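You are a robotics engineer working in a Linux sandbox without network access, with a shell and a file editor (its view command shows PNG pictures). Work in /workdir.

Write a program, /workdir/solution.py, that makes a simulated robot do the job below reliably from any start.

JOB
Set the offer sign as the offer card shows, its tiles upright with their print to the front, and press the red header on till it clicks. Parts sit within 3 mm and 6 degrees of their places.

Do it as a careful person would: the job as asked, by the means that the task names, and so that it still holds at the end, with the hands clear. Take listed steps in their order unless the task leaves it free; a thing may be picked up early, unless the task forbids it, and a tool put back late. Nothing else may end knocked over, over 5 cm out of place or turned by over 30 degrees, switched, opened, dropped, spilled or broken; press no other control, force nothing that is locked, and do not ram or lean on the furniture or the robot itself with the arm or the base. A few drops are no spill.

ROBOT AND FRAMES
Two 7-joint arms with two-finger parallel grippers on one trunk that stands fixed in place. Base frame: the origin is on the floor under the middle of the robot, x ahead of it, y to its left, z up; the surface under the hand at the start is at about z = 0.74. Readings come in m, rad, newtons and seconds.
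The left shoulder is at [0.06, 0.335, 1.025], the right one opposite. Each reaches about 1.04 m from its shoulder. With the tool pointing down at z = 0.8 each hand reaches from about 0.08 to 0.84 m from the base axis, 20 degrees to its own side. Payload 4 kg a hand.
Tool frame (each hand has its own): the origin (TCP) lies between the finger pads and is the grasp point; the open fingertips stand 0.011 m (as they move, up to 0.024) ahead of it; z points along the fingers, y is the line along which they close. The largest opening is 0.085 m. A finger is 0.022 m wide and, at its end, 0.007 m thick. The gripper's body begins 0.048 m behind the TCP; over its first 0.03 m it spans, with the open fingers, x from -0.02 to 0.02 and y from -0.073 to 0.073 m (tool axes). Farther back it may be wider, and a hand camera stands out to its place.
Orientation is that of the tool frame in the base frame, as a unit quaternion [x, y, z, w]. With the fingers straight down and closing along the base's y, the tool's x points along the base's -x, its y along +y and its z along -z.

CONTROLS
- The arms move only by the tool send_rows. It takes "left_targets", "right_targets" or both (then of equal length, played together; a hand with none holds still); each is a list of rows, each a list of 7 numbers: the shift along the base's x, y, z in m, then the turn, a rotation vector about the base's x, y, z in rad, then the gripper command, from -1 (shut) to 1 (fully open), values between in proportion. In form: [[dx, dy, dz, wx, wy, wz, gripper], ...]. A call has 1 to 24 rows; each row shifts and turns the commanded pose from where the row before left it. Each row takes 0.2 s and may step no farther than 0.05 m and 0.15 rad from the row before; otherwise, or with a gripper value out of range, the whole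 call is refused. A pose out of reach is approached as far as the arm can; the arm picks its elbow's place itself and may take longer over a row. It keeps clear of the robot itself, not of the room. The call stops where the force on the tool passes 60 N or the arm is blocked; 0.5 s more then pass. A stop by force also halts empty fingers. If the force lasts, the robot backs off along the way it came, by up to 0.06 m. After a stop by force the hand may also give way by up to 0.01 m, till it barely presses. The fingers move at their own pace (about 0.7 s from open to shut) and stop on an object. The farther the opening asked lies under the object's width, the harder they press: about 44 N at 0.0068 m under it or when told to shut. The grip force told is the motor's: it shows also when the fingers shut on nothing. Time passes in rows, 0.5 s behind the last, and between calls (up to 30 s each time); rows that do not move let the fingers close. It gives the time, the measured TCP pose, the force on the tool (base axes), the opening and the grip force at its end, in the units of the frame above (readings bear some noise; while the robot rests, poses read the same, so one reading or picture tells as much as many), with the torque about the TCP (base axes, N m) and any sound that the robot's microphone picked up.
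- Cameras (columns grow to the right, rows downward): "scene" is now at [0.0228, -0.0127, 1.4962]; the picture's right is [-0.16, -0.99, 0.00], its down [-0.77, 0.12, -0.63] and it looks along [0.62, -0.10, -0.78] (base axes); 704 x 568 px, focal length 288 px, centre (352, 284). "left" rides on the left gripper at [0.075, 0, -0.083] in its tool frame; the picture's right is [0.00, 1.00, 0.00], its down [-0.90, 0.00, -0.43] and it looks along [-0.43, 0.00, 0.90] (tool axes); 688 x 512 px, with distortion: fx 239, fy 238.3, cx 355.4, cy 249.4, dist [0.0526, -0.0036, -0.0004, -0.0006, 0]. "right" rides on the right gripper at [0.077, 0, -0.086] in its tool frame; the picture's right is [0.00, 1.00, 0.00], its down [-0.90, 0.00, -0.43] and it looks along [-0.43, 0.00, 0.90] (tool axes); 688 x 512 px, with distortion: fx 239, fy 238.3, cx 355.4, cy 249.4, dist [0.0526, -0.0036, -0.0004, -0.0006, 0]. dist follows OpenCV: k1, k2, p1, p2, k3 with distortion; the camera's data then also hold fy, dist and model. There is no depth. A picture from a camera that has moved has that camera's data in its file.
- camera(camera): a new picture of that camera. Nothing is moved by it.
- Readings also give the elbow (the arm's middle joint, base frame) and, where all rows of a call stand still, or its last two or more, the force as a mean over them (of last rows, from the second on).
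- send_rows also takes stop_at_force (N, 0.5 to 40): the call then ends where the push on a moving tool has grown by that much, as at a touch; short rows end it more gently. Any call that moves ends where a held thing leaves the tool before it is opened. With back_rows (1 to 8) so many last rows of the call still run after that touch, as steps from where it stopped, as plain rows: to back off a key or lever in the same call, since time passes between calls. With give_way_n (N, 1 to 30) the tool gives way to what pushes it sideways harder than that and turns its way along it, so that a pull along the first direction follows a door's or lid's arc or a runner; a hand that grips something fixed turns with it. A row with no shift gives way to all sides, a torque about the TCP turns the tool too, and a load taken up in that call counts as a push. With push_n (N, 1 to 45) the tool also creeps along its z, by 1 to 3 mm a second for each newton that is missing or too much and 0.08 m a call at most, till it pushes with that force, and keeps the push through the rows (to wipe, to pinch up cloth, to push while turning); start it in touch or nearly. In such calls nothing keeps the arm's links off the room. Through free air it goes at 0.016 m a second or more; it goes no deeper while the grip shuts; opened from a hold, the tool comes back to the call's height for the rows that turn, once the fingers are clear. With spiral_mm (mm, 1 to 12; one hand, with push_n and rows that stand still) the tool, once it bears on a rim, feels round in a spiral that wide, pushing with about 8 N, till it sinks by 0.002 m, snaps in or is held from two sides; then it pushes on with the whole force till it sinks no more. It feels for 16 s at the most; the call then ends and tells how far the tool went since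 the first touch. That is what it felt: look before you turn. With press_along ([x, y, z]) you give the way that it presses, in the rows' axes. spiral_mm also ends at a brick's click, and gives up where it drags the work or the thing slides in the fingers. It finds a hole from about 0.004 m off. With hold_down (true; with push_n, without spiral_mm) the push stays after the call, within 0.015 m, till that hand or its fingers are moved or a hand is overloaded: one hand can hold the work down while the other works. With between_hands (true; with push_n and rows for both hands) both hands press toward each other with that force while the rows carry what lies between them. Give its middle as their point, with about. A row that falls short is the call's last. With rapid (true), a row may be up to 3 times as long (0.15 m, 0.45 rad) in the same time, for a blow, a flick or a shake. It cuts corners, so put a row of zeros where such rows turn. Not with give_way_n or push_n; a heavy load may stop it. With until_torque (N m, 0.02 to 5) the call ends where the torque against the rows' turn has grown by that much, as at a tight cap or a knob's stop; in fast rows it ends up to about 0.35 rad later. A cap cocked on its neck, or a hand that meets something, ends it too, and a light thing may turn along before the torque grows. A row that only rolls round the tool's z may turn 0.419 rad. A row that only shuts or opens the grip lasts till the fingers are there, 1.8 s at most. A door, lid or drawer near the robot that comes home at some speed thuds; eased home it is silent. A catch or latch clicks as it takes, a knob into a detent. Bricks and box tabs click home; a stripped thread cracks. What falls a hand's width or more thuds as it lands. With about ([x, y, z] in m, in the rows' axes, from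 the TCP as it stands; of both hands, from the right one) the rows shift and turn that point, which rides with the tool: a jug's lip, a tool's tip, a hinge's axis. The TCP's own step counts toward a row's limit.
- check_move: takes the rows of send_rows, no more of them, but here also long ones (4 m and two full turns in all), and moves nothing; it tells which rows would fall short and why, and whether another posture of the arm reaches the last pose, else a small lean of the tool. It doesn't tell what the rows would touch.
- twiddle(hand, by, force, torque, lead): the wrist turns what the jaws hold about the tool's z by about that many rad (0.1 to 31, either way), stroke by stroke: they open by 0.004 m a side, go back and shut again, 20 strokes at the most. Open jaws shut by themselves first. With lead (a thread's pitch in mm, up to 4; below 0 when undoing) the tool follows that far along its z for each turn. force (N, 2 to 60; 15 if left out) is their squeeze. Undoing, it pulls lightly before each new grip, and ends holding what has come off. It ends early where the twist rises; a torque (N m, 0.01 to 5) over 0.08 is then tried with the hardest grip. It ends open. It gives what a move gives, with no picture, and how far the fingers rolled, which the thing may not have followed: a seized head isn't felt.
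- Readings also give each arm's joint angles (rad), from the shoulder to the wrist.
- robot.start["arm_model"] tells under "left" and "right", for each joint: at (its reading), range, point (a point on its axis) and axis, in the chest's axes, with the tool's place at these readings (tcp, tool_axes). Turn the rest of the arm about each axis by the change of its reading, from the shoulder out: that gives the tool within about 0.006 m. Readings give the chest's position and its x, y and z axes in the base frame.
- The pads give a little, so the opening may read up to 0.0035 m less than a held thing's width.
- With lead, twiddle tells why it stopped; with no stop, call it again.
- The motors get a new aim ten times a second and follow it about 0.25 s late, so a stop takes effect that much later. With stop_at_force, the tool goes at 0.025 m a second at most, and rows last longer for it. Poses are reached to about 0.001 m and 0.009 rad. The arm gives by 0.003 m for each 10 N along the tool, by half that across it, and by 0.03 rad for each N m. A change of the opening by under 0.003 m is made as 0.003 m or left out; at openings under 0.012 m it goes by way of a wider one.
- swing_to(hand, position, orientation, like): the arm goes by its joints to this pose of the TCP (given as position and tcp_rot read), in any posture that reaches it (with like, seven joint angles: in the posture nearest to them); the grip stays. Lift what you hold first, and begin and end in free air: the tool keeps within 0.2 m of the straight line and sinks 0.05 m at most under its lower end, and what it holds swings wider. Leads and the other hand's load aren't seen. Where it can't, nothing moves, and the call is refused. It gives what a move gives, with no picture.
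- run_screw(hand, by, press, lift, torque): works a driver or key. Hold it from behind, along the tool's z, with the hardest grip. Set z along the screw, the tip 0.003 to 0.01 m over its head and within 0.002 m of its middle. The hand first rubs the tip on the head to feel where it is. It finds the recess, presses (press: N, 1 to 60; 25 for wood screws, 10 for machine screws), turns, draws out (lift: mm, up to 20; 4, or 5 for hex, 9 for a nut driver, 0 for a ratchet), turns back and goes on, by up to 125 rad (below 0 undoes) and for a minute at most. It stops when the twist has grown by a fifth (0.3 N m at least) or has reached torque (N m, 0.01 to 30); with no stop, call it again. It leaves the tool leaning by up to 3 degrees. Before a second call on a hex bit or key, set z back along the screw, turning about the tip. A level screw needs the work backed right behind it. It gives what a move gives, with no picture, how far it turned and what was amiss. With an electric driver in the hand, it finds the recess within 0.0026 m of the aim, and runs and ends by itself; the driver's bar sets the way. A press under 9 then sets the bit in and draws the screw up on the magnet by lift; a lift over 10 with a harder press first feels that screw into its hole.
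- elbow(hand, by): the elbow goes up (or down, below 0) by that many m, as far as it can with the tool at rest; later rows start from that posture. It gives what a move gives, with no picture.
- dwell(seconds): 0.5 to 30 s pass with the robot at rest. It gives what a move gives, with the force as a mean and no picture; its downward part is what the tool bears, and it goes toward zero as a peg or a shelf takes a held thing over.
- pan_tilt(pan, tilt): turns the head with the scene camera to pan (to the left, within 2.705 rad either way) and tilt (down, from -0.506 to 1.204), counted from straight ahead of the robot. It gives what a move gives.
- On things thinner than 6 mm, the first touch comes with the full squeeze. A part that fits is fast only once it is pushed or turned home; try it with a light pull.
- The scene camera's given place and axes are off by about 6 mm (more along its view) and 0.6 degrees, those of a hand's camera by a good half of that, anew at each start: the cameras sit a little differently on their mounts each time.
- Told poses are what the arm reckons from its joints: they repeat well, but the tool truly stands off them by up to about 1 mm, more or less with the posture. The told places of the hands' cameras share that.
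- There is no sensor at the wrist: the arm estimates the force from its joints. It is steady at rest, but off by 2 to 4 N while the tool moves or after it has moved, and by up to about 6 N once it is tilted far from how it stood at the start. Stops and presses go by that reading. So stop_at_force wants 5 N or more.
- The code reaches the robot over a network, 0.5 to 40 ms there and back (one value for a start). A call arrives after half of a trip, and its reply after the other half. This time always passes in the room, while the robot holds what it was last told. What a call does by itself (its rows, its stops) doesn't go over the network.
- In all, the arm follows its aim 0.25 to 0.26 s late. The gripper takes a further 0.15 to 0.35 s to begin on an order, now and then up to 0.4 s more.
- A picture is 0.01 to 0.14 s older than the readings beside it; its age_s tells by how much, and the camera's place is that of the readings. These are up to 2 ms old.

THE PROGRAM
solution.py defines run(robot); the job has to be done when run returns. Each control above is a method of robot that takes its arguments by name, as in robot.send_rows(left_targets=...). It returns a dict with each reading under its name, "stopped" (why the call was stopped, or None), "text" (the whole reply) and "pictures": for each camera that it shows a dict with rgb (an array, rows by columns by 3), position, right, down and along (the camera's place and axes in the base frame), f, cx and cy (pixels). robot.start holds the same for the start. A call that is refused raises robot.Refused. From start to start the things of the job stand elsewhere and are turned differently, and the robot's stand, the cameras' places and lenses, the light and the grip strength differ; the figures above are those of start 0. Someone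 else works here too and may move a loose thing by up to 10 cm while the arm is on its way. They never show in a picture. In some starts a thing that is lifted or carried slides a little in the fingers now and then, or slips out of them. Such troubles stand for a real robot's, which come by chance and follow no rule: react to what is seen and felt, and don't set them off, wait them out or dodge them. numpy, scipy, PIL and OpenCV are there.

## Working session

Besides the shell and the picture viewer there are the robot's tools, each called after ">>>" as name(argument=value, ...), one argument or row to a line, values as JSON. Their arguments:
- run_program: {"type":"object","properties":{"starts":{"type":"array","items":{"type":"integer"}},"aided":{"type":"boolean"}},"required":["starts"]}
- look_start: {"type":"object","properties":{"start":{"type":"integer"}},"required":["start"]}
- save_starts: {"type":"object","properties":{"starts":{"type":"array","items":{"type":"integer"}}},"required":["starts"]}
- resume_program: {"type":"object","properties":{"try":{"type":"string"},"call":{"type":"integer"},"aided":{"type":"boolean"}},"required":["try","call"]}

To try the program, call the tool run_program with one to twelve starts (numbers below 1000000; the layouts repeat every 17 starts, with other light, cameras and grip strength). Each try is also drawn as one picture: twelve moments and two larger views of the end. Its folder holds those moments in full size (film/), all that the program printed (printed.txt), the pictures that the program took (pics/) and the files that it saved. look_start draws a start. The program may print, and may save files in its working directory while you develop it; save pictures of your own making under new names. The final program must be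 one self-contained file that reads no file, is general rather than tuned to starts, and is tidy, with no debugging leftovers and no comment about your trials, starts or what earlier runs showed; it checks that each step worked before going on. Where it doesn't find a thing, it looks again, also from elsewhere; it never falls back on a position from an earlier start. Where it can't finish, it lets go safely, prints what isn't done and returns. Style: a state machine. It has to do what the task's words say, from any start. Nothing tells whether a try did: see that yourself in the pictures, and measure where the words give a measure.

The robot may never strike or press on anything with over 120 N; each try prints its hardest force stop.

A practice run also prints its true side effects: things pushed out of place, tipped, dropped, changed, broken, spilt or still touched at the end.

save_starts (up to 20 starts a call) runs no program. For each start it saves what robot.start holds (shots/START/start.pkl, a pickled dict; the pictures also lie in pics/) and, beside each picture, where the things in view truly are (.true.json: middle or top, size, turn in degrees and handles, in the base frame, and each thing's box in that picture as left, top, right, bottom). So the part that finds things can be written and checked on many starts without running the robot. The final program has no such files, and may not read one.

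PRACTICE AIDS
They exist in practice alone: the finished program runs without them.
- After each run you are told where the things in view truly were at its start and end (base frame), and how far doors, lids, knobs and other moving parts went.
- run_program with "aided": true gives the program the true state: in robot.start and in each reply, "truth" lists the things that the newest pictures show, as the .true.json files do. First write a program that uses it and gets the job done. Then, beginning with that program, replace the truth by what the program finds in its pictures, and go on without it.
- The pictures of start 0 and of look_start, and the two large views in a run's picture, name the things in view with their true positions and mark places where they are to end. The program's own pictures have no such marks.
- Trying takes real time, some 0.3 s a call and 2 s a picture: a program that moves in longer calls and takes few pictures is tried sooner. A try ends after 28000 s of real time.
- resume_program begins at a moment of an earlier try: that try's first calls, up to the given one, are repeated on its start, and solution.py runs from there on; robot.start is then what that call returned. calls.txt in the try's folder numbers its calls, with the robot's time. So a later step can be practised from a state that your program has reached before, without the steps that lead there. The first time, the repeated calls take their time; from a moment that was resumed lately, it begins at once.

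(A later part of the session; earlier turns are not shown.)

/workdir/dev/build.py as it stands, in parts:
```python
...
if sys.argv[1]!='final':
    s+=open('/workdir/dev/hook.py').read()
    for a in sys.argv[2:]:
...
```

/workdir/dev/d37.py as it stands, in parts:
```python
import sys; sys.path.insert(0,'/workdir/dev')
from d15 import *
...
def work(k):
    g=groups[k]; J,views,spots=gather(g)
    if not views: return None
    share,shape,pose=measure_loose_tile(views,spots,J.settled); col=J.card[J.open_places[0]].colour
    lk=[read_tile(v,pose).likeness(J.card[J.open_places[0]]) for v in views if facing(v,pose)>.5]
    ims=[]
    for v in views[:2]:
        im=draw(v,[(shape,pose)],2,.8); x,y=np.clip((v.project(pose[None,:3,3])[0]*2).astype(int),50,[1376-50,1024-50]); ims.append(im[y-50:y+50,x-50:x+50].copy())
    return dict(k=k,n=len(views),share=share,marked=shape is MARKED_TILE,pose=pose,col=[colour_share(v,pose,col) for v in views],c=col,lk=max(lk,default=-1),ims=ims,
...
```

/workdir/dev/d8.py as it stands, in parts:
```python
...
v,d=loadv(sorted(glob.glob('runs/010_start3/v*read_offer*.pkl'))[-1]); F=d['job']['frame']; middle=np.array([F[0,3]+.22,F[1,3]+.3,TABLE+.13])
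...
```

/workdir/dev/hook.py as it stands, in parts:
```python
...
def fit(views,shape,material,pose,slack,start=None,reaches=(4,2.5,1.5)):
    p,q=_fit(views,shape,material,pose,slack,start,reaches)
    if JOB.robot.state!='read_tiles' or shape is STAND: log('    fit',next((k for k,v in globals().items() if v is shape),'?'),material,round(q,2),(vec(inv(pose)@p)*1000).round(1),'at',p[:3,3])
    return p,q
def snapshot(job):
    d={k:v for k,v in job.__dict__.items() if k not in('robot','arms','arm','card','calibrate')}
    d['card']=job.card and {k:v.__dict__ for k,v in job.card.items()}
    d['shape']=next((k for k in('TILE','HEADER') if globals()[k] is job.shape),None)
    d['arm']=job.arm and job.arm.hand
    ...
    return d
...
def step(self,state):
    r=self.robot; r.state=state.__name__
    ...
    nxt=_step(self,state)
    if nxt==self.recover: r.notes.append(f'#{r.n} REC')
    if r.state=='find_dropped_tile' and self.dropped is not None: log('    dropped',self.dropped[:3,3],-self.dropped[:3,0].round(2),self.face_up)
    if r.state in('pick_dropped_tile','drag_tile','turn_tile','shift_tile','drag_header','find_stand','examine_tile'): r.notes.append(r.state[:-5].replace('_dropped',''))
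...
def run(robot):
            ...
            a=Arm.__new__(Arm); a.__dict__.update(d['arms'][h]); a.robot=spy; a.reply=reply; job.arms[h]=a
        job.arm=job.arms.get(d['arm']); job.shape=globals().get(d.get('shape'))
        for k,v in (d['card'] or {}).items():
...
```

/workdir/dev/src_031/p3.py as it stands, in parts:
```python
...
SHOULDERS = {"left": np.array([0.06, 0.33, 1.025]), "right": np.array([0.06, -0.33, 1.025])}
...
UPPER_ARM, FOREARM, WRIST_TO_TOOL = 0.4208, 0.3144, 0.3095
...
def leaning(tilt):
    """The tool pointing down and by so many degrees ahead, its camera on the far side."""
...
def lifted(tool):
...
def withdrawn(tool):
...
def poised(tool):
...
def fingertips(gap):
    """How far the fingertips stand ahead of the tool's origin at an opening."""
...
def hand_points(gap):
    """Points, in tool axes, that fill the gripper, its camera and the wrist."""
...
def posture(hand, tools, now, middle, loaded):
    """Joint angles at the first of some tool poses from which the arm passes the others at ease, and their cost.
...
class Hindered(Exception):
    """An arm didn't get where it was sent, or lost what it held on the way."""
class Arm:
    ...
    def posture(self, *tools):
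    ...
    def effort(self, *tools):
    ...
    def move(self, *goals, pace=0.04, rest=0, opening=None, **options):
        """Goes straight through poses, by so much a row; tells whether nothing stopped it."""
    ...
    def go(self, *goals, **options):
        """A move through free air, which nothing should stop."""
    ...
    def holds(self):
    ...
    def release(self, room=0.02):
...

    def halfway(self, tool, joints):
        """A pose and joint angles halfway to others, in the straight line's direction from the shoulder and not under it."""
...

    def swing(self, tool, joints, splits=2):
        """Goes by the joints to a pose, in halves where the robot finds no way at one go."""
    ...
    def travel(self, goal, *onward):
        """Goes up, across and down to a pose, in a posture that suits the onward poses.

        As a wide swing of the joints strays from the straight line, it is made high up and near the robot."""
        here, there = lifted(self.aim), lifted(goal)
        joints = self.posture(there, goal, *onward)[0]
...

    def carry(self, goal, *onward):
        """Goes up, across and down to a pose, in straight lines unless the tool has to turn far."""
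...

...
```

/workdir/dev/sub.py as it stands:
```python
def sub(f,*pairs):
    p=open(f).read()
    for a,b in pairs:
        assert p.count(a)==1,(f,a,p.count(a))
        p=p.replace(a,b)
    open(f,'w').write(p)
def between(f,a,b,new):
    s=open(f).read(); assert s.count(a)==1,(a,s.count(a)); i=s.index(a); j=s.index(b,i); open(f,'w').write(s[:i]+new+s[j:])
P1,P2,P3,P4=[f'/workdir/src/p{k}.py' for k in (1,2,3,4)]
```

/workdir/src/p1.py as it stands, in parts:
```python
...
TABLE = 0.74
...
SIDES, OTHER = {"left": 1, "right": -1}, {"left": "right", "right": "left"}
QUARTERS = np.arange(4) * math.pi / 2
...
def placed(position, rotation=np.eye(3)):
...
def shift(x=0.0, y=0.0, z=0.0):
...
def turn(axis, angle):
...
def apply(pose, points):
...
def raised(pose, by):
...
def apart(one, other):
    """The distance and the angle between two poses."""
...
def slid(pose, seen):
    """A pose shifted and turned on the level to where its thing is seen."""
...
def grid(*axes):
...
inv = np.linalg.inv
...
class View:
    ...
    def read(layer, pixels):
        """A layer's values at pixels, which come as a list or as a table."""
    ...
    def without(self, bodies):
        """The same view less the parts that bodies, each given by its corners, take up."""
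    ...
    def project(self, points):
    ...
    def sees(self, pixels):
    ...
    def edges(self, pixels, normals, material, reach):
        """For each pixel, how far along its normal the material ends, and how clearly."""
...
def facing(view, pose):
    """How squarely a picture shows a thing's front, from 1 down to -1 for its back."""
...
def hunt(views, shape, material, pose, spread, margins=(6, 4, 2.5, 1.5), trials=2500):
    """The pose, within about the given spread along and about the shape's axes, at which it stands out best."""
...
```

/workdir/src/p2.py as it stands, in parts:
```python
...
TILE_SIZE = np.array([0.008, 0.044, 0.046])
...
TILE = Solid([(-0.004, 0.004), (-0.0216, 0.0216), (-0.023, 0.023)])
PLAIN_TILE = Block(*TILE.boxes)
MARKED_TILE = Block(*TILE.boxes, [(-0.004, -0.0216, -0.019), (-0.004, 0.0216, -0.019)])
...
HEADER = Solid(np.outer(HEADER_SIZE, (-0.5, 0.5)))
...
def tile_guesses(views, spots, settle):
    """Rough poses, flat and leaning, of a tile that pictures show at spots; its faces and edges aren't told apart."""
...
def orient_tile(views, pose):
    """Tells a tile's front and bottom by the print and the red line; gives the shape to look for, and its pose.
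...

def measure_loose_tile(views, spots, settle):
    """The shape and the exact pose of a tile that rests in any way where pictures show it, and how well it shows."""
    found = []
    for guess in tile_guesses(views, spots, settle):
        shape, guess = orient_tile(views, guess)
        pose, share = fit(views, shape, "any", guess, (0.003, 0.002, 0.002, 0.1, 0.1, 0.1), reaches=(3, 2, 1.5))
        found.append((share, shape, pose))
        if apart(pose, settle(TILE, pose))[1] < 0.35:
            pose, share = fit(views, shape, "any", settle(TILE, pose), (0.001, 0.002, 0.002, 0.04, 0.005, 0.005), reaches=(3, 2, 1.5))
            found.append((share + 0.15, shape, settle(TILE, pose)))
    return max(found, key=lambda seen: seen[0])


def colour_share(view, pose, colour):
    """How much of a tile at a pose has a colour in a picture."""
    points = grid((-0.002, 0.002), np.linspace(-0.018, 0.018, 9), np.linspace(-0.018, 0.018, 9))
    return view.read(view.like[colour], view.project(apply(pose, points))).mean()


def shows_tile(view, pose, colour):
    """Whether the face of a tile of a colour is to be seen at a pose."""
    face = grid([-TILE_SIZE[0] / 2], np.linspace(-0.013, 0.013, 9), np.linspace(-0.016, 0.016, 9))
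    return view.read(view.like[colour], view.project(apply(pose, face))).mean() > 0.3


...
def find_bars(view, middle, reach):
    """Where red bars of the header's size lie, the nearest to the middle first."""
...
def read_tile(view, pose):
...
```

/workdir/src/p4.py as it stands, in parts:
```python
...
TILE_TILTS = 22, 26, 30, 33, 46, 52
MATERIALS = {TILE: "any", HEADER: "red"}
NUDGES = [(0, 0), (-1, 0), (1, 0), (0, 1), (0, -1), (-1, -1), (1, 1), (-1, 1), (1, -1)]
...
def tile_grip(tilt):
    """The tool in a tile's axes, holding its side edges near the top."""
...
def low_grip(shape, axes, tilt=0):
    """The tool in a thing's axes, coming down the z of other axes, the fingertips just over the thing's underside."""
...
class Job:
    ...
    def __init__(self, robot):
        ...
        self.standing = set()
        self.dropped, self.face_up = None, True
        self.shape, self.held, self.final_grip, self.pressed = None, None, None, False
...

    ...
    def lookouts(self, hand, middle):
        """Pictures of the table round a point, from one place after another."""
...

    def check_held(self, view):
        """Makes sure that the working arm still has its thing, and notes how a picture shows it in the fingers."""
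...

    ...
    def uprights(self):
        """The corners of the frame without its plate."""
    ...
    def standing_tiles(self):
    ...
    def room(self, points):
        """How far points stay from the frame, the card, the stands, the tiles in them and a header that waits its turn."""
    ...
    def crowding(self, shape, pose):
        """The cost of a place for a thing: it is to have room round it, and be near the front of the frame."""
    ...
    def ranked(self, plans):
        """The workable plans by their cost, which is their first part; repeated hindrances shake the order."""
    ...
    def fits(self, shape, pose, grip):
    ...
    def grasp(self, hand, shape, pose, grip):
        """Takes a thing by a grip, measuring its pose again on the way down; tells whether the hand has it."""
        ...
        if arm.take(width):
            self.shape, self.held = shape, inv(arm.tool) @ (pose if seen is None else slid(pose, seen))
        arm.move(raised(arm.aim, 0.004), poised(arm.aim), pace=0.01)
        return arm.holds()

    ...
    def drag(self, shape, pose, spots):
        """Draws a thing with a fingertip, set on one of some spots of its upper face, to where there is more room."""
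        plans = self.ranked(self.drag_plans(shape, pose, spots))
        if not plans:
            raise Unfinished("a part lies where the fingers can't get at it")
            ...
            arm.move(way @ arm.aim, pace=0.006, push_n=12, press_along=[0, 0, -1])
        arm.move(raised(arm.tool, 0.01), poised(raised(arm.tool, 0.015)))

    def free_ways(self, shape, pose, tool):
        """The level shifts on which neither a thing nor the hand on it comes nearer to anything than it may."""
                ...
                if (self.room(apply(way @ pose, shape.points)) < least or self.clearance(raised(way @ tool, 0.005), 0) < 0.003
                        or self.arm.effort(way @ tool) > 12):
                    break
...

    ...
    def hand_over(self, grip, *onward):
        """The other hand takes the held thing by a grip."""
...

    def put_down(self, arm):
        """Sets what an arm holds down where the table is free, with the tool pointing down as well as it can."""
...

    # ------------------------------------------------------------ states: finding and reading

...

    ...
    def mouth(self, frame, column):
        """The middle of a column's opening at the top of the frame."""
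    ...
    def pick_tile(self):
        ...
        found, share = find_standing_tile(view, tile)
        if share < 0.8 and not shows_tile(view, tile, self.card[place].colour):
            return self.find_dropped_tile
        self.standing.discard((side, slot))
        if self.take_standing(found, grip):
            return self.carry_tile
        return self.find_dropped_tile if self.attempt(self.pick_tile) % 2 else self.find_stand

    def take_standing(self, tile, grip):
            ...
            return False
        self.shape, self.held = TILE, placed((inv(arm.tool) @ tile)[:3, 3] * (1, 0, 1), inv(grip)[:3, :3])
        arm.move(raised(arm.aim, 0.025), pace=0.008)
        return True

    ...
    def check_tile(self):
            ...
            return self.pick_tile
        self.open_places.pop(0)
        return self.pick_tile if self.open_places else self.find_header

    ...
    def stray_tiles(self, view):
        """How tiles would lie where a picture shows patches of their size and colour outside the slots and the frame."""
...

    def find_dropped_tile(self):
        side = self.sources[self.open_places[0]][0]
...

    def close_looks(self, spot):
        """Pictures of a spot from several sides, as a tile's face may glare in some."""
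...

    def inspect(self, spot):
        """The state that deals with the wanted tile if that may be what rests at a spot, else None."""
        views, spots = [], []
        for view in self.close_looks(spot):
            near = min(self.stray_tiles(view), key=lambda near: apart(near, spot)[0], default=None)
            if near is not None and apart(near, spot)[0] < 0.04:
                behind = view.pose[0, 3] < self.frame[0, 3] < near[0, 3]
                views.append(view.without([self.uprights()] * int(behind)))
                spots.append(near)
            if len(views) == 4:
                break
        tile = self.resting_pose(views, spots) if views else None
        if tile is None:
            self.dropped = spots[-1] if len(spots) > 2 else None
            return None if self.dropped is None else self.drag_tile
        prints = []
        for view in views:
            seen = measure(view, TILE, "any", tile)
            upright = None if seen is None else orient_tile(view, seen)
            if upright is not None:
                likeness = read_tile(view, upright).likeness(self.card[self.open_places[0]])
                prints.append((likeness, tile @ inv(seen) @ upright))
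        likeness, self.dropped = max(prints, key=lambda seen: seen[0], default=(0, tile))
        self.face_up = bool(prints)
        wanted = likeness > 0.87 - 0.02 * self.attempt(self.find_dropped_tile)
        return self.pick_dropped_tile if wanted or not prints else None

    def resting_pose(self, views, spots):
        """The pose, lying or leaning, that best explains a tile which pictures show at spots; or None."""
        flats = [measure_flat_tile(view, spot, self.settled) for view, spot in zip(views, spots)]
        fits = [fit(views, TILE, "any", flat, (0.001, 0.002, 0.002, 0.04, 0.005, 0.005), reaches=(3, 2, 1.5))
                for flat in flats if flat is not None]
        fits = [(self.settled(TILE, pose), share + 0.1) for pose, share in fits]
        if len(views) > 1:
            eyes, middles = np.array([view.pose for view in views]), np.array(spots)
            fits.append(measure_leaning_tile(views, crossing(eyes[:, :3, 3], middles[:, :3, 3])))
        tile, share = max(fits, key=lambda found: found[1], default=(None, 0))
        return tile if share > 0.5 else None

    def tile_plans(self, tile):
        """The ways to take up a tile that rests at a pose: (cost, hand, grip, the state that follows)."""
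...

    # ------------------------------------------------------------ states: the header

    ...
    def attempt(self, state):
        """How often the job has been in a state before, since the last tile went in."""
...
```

```bash
cd /workdir && cat > dev/e17.py <<'E'
import sys; sys.path.insert(0,'/workdir/dev')
from sub import *
between(P2,'def measure_loose_tile(','def shows_tile(','''def measure_loose_tile(views, spots, settle):
    """The shape and the exact pose of a tile that rests in any way where pictures show it, and how well it shows."""
    found = []
    for guess in tile_guesses(views, spots, settle):
        shape, guess = orient_tile(views, guess)
        guess = hunt(views, shape, "any", guess, (0.004, 0.004, 0.004, 0.15, 0.15, 0.15), (2, 1.5, 1), 1500)
        pose, share = fit(views, shape, "any", guess, (0.003, 0.002, 0.002, 0.1, 0.1, 0.1), reaches=(2.5, 1.5))
        if apart(pose, settle(TILE, pose))[1] < 0.35:
            flat, good = fit(views, shape, "any", settle(TILE, pose), (0.001, 0.002, 0.002, 0.04, 0.005, 0.005), reaches=(3, 2, 1.5))
            if good > share - 0.2:
                pose, share = settle(TILE, flat), max(good, share)
        found.append((shape, pose, share))
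    return max(found, key=lambda seen: seen[2])


def colour_share(view, pose, colour):
    """How much of a tile at a pose has a colour, as far as a picture shows it."""
    pixels = view.project(apply(pose, grid((-0.002, 0.002), np.linspace(-0.018, 0.018, 9), np.linspace(-0.018, 0.018, 9))))
    seen = view.sees(pixels)
    return view.read(view.like[colour], pixels) @ seen / max(1, seen.sum())


''')
sub(P3,('''    def halfway(self''','''    def drawn_in(self, tool):
        """A pose drawn toward the shoulder, on the level, as far as it lies out of reach."""
        x, y, z = (tool @ shift(z=-WRIST_TO_TOOL))[:3, 3] - SHOULDERS[self.hand]
        excess = max(0, 1 - math.sqrt(max(0.01, 0.722 ** 2 - z ** 2)) / math.hypot(x, y))
        return shift(-excess * x, -excess * y) @ tool

    def halfway(self'''))
between(P3,'        here, there = lifted(self.aim), lifted(goal)','    def carry(','''        up, over = self.drawn_in(lifted(self.aim)), self.drawn_in(lifted(goal))
        here, there = up, over
        joints = self.posture(there, goal, *onward)[0]
        if joints is None or np.abs(joints - self["joint angles"]).max() > 1.5:
            here, there = self.drawn_in(withdrawn(up)), self.drawn_in(withdrawn(over))
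            joints = self.posture(there, goal, *onward)[0]
        if joints is None:
            raise Hindered("a pose is out of reach")
        if apart(self.aim, here)[0] > 0.005:
            self.go(up, here)
        self.swing(there, joints)
        self.go(over, goal)

''')
sub(P4,('MATERIALS = {TILE: "any", HEADER: "red"}','MATERIALS = {PLAIN_TILE: "any", MARKED_TILE: "any", HEADER: "red"}'),
('self.dropped, self.face_up = None, True','self.dropped, self.dropped_shape, self.dropped_read = None, None, False'),
('''    def check_held(self, view):''','''    def note_held(self, shape, pose, grip):
        """Notes how a thing that was at a pose sits in the fingers, which have squared and centred it."""
        self.shape, self.held = shape, placed((inv(self.arm.tool) @ pose)[:3, 3] * (1, 0, 1), inv(grip)[:3, :3])

    def check_held(self, view):'''),
('''            self.shape, self.held = shape, inv(arm.tool) @ (pose if seen is None else slid(pose, seen))
        arm.move(raised(arm.aim, 0.004), poised''','''            self.note_held(shape, pose if seen is None else slid(pose, seen), grip)
        arm.move(raised(arm.aim, 0.01), poised'''),
('''        self.shape, self.held = TILE, placed((inv(arm.tool) @ tile)[:3, 3] * (1, 0, 1), inv(grip)[:3, :3])
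''','''        self.note_held(MARKED_TILE, tile, grip)
'''),
('''        arm.move(raised(arm.tool, 0.01), poised(raised(arm.tool, 0.015)))
''','''        arm.move(raised(arm.tool, 0.01), poised(raised(arm.tool, 0.015)))
        return way @ pose
'''),
('to where there is more room."""','to where there is more room.\n\n        Gives the pose that it should have then."""'),
('or self.arm.effort(way @ tool) > 12','or self.arm.effort(lifted(way @ tool), way @ tool) > 12'),
('''        if share < 0.8 and not shows_tile(view, tile, self.card[place].colour):
            return self.find_dropped_tile
        self.standing.discard((side, slot))
''','''        self.standing.discard((side, slot))
        if share < 0.8 and not shows_tile(view, tile, self.card[place].colour):
            return self.find_dropped_tile
'''),
('''        self.open_places.pop(0)
''','''        self.open_places, self.dropped = self.open_places[1:], None
'''))
between(P4,'    def put_down(self, arm):','    # ------------------------------------------------------------ states: finding','''    def laying(self, arm):
        """The tool's pose at which the held thing lies lowest on a level at the origin; a tile is to fall on its back."""
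        points = np.vstack([apply(self.held, self.shape.points), hand_points(arm.width)])

        def rested(tilt):
            tool = leaning(tilt)
            return shift(*-(tool @ self.held)[:2, 3], -apply(tool, points)[:, 2].min()) @ tool

        def cost(tool):
            thing = tool @ self.held
            return thing[2, 3] - 0.03 * (self.shape is not HEADER and thing[2, 0] < -0.35)

        return min(map(rested, range(-52, 53)), key=cost)

    def put_down(self, arm):
        """Sets what an arm holds down where the table is free."""
        if not arm.holds():
            return

        def cost(tool):
            return (20 * self.crowding(self.shape, tool @ self.held) + arm.effort(lifted(tool), tool)
                    + 20 * (self.room(apply(tool, hand_points(arm.width + 0.02))) < 0.01))

        laid = self.laying(arm)
        tool = min((self.frame @ shift(x, y) @ turn("z", yaw) @ laid
                    for x, y, yaw in grid((-0.18, -0.25, -0.32), (-0.16, -0.08, 0, 0.08, 0.16), QUARTERS)), key=cost)
        arm.travel(raised(tool, 0.025), tool)
        arm.move(raised(tool, -0.005), pace=0.004, stop_at_force=7)
        arm.release()
        self.dropped = None if self.shape is HEADER else tool @ self.held
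        arm.move(poised(raised(arm.aim, 0.01)))

''')
between(P4,'    def find_dropped_tile(self):','    def close_looks(','''    def likely_spots(self):
        """Where the wanted tile may be: where it was left, then wherever pictures of the table show something like it."""
        if self.dropped is not None:
            yield self.dropped
        side = self.sources[self.open_places[0]][0]
        middle, passed = self.frame @ shift(-0.1, 0.12 * SIDES[side]), []
        for view in itertools.chain(self.lookouts(side, middle), self.lookouts(OTHER[side], self.frame)):
            self.header = next(iter(find_bars(view, middle, (0.35, 0.5))), self.header)
            for spot in self.stray_tiles(view):
                if all(apart(spot, other)[0] > 0.03 for other in passed):
                    passed.append(spot)
                    yield spot

    def find_dropped_tile(self):
        return next(filter(None, map(self.inspect, self.likely_spots())), self.find_stand)

''')
between(P4,'    def inspect(self, spot):','    # ------------------------------------------------------------ states: the header','''    def inspect(self, spot):
        """The state that deals with the wanted tile if that may be what rests at a spot, else None."""
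        wanted, views, spots = self.card[self.open_places[0]], [], []
        for count, view in enumerate(self.close_looks(spot), 1):
            near = min(self.stray_tiles(view), key=lambda near: apart(near, spot)[0], default=None)
            if near is not None and apart(near, spot)[0] < 0.04:
                behind = view.pose[0, 3] < self.frame[0, 3] < near[0, 3]
                views.append(view.without([self.uprights()] * int(behind)))
                spots.append(near)
            if len(views) == 4 or count - len(views) == 4:
                break
        if len(views) < 2:
            return None
        shape, tile, share = measure_loose_tile(views, spots, self.settled)
        if (np.median([colour_share(view, tile, wanted.colour) for view in views]) < 0.72
                or apply(tile, TILE.points)[:, 2].min() < TABLE - 0.01
                or any(apart(tile, other)[0] < 0.022 for other in self.standing_tiles())):
            return None
        likeness = [read_tile(view, tile).likeness(wanted) for view in views if shape is MARKED_TILE and facing(view, tile) > 0.6]
        if share > 0.6 and likeness and max(likeness) < 0.87 - 0.02 * self.attempt(self.find_dropped_tile):
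            return None
        self.dropped, self.dropped_shape, self.dropped_read = tile, shape, bool(likeness)
        return self.pick_dropped_tile if share > 0.6 else self.drag_tile

    def tile_plans(self, tile):
        """The ways to take up a tile that rests at a pose: (cost, hand, grip, the state that follows)."""
        above, face = raised(self.mouth(self.frame, self.open_places[0][1]), 0.04), turn("y", -math.pi / 2)
        for hand, arm in self.arms.items():
            if self.dropped_read:
                grip = low_grip(TILE, face @ shift(0.014))
                cost = arm.effort(lifted(tile @ grip), tile @ grip) + arm.effort(withdrawn(above @ grip), above @ grip)
                yield cost, hand, grip, self.carry_tile
            for back, angle in itertools.product((0, math.pi), QUARTERS):
                axes = turn("z", back) @ turn("x", angle)
                grips = [(1 + abs(tilt) / 50, axes @ tile_grip(tilt)) for tilt in (0, 25, -25, 45)]
                grips += [(abs(tilt) / 20 + 800 * lift + 50 * abs(along), low_grip(TILE, axes @ face @ shift(along, 0, lift), tilt))
                          for tilt in (0, 20, -20, 38, -38, 60, -60)
                          for lift, along in ((0, 0), (0, -0.01), (0, 0.01), (0.0015, 0), (0.003, 0))]
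                for awkward, grip in grips:
                    if (tile @ grip)[2, 2] < -0.45:
                        cost = awkward + arm.effort(lifted(tile @ grip), tile @ grip)
                        if back and not awkward:
                            yield cost, hand, grip, self.turn_tile
                        else:
                            yield cost + 3 + (grip[0, 2] < -0.5), hand, grip, self.shift_tile

    def pick_dropped_tile(self):
        tile = self.dropped
        for _, hand, grip, onward in self.ranked(self.tile_plans(tile)):
            if self.fits(TILE, tile, grip):
                if self.grasp(hand, self.dropped_shape, tile, grip):
                    self.dropped = None
                    return onward
                return self.drag_tile if self.attempt(self.pick_dropped_tile) % 2 else self.find_dropped_tile
        return self.drag_tile

    def drag_tile(self):
        self.dropped = self.drag(TILE, self.dropped, 0.014 * np.array(NUDGES[:5]))
        return self.find_dropped_tile

    def shift_tile(self):
        self.put_down(self.arm)
        return self.find_dropped_tile

    def turn_tile(self):
        """The other hand takes a tile that lay on its face from the front, by the other two edges."""
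        across = turn("x", math.pi / 2 * (abs(self.held[1, 1]) > 0.5))
        self.hand_over(across @ shift(TILE_SIZE[0] / 2 + 0.006) @ leaning(90) @ shift(z=-fingertips(TILE_SIZE[1])))
        return self.shift_tile

''')
sub('/workdir/dev/hook.py',("('TILE','HEADER') if globals()[k] is job.shape),None)","SH if globals()[k] is job.shape),None); d['dropped_shape']=next((k for k in SH if globals()[k] is job.dropped_shape),None)"),
("def snapshot(job):","SH=('PLAIN_TILE','MARKED_TILE','HEADER')\ndef snapshot(job):"),
("self.face_up)","self.dropped_shape is MARKED_TILE,self.dropped_read)"),
("job.shape=globals().get(d.get('shape'))","job.shape=globals().get({'TILE':'MARKED_TILE'}.get(d.get('shape'),d.get('shape'))); job.dropped_shape=globals().get(d.get('dropped_shape'))"),
("if JOB.robot.state!='read_tiles' or","if JOB.robot.state not in('read_tiles','find_dropped_tile') or"))
s=open('/workdir/dev/hook.py').read().replace("for k inSH","for k in SH"); open('/workdir/dev/hook.py','w').write(s)
E
python3 dev/e17.py; sed -i 's/share,shape,pose=measure_loose/shape,pose,share=measure_loose/' dev/d37.py; export OMP_NUM_THREADS=1 OPENBLAS_NUM_THREADS=1; time python3 dev/d37.py; python3 - <<'E'
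import pickle,numpy as np,math
R=pickle.load(open('/workdir/dev/d37.pkl','rb'))
for r in R:
    ok=r['n']>=2 and np.median(r['col'])>=.72 and r['low']>-.01 and r['slot']>.022
    t=math.degrees(math.acos(np.clip(-r['pose'][2,0],-1,1)))
    if ok: print(f"{r['k']}:{r['share']:.2f}{'M' if r['marked'] else 'p'}{t:.0f}"+(f"/{r['lk']:.2f}" if r['lk']>0 else ''),end=' ')
    elif r['n']>2: print(f"[{r['k']} rejected]",end=' ')
E
```

```text
112
0:0.92M0/0.98 1:0.90p180 3:0.74p180 5:0.85M0/0.98 6:0.97p90 7:0.95p180 8:0.85M0/0.97 9:0.82p180 10:0.88M0/0.95 11:0.87M0/0.96 12:0.89p180 14:0.78p180 15:0.79p180 16:0.91M0/0.97 18:0.92M0/0.97 20:0.93M0/0.96 21:0.83p180 23:0.78p180 24:0.87M0/0.99 25:0.89M0/0.98 26:0.88p180 28:0.84p180 29:0.86M0/0.97 30:0.81M90 31:0.95M90 32:0.92M90 33:0.92M90 34:0.83p180 35:0.86M0/0.98 36:0.93M90 37:0.90M90 38:0.93M89 39:0.84M89 40:0.82M0/0.97 41:0.79p180 42:0.84M0/0.97 43:0.81M0/0.98 46:0.77p103 48:0.85M0/0.98 50:0.88M0/0.98 52:0.80M0/0.98 54:0.84p180 56:0.87p180 58:0.89p180 60:0.83M0/0.98 62:0.94M0/0.96 65:0.82M0/0.97 67:0.82M0/0.97 [69 rejected] 70:0.76M0/0.96 71:0.89M21/0.97 72:0.87M0/0.97 73:0.94p61 74:0.67p180 75:0.75M0/0.97 89:0.67p66 [90 rejected] 91:0.83p90 92:0.96p141 95:0.81p180 96:0.81p180 98:0.87M0/0.98 99:0.80p180 101:0.92M0/0.98 102:0.67p136 104:0.83p180 106:0.84p180 108:0.84M0/0.98 109:0.76p180 113:0.78p180 117:0.76p180 125:0.78p180 129:0.77p180 137:0.76p180 142:0.78p180 144:0.77p180 148:0.86M12/0.99 151:0.87M11/0.98 155:0.88M10/0.98 158:0.90M9/0.99 159:0.80M0/0.97 
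real	1m58.736s
user	3m46.191s
sys	0m3.155s
```

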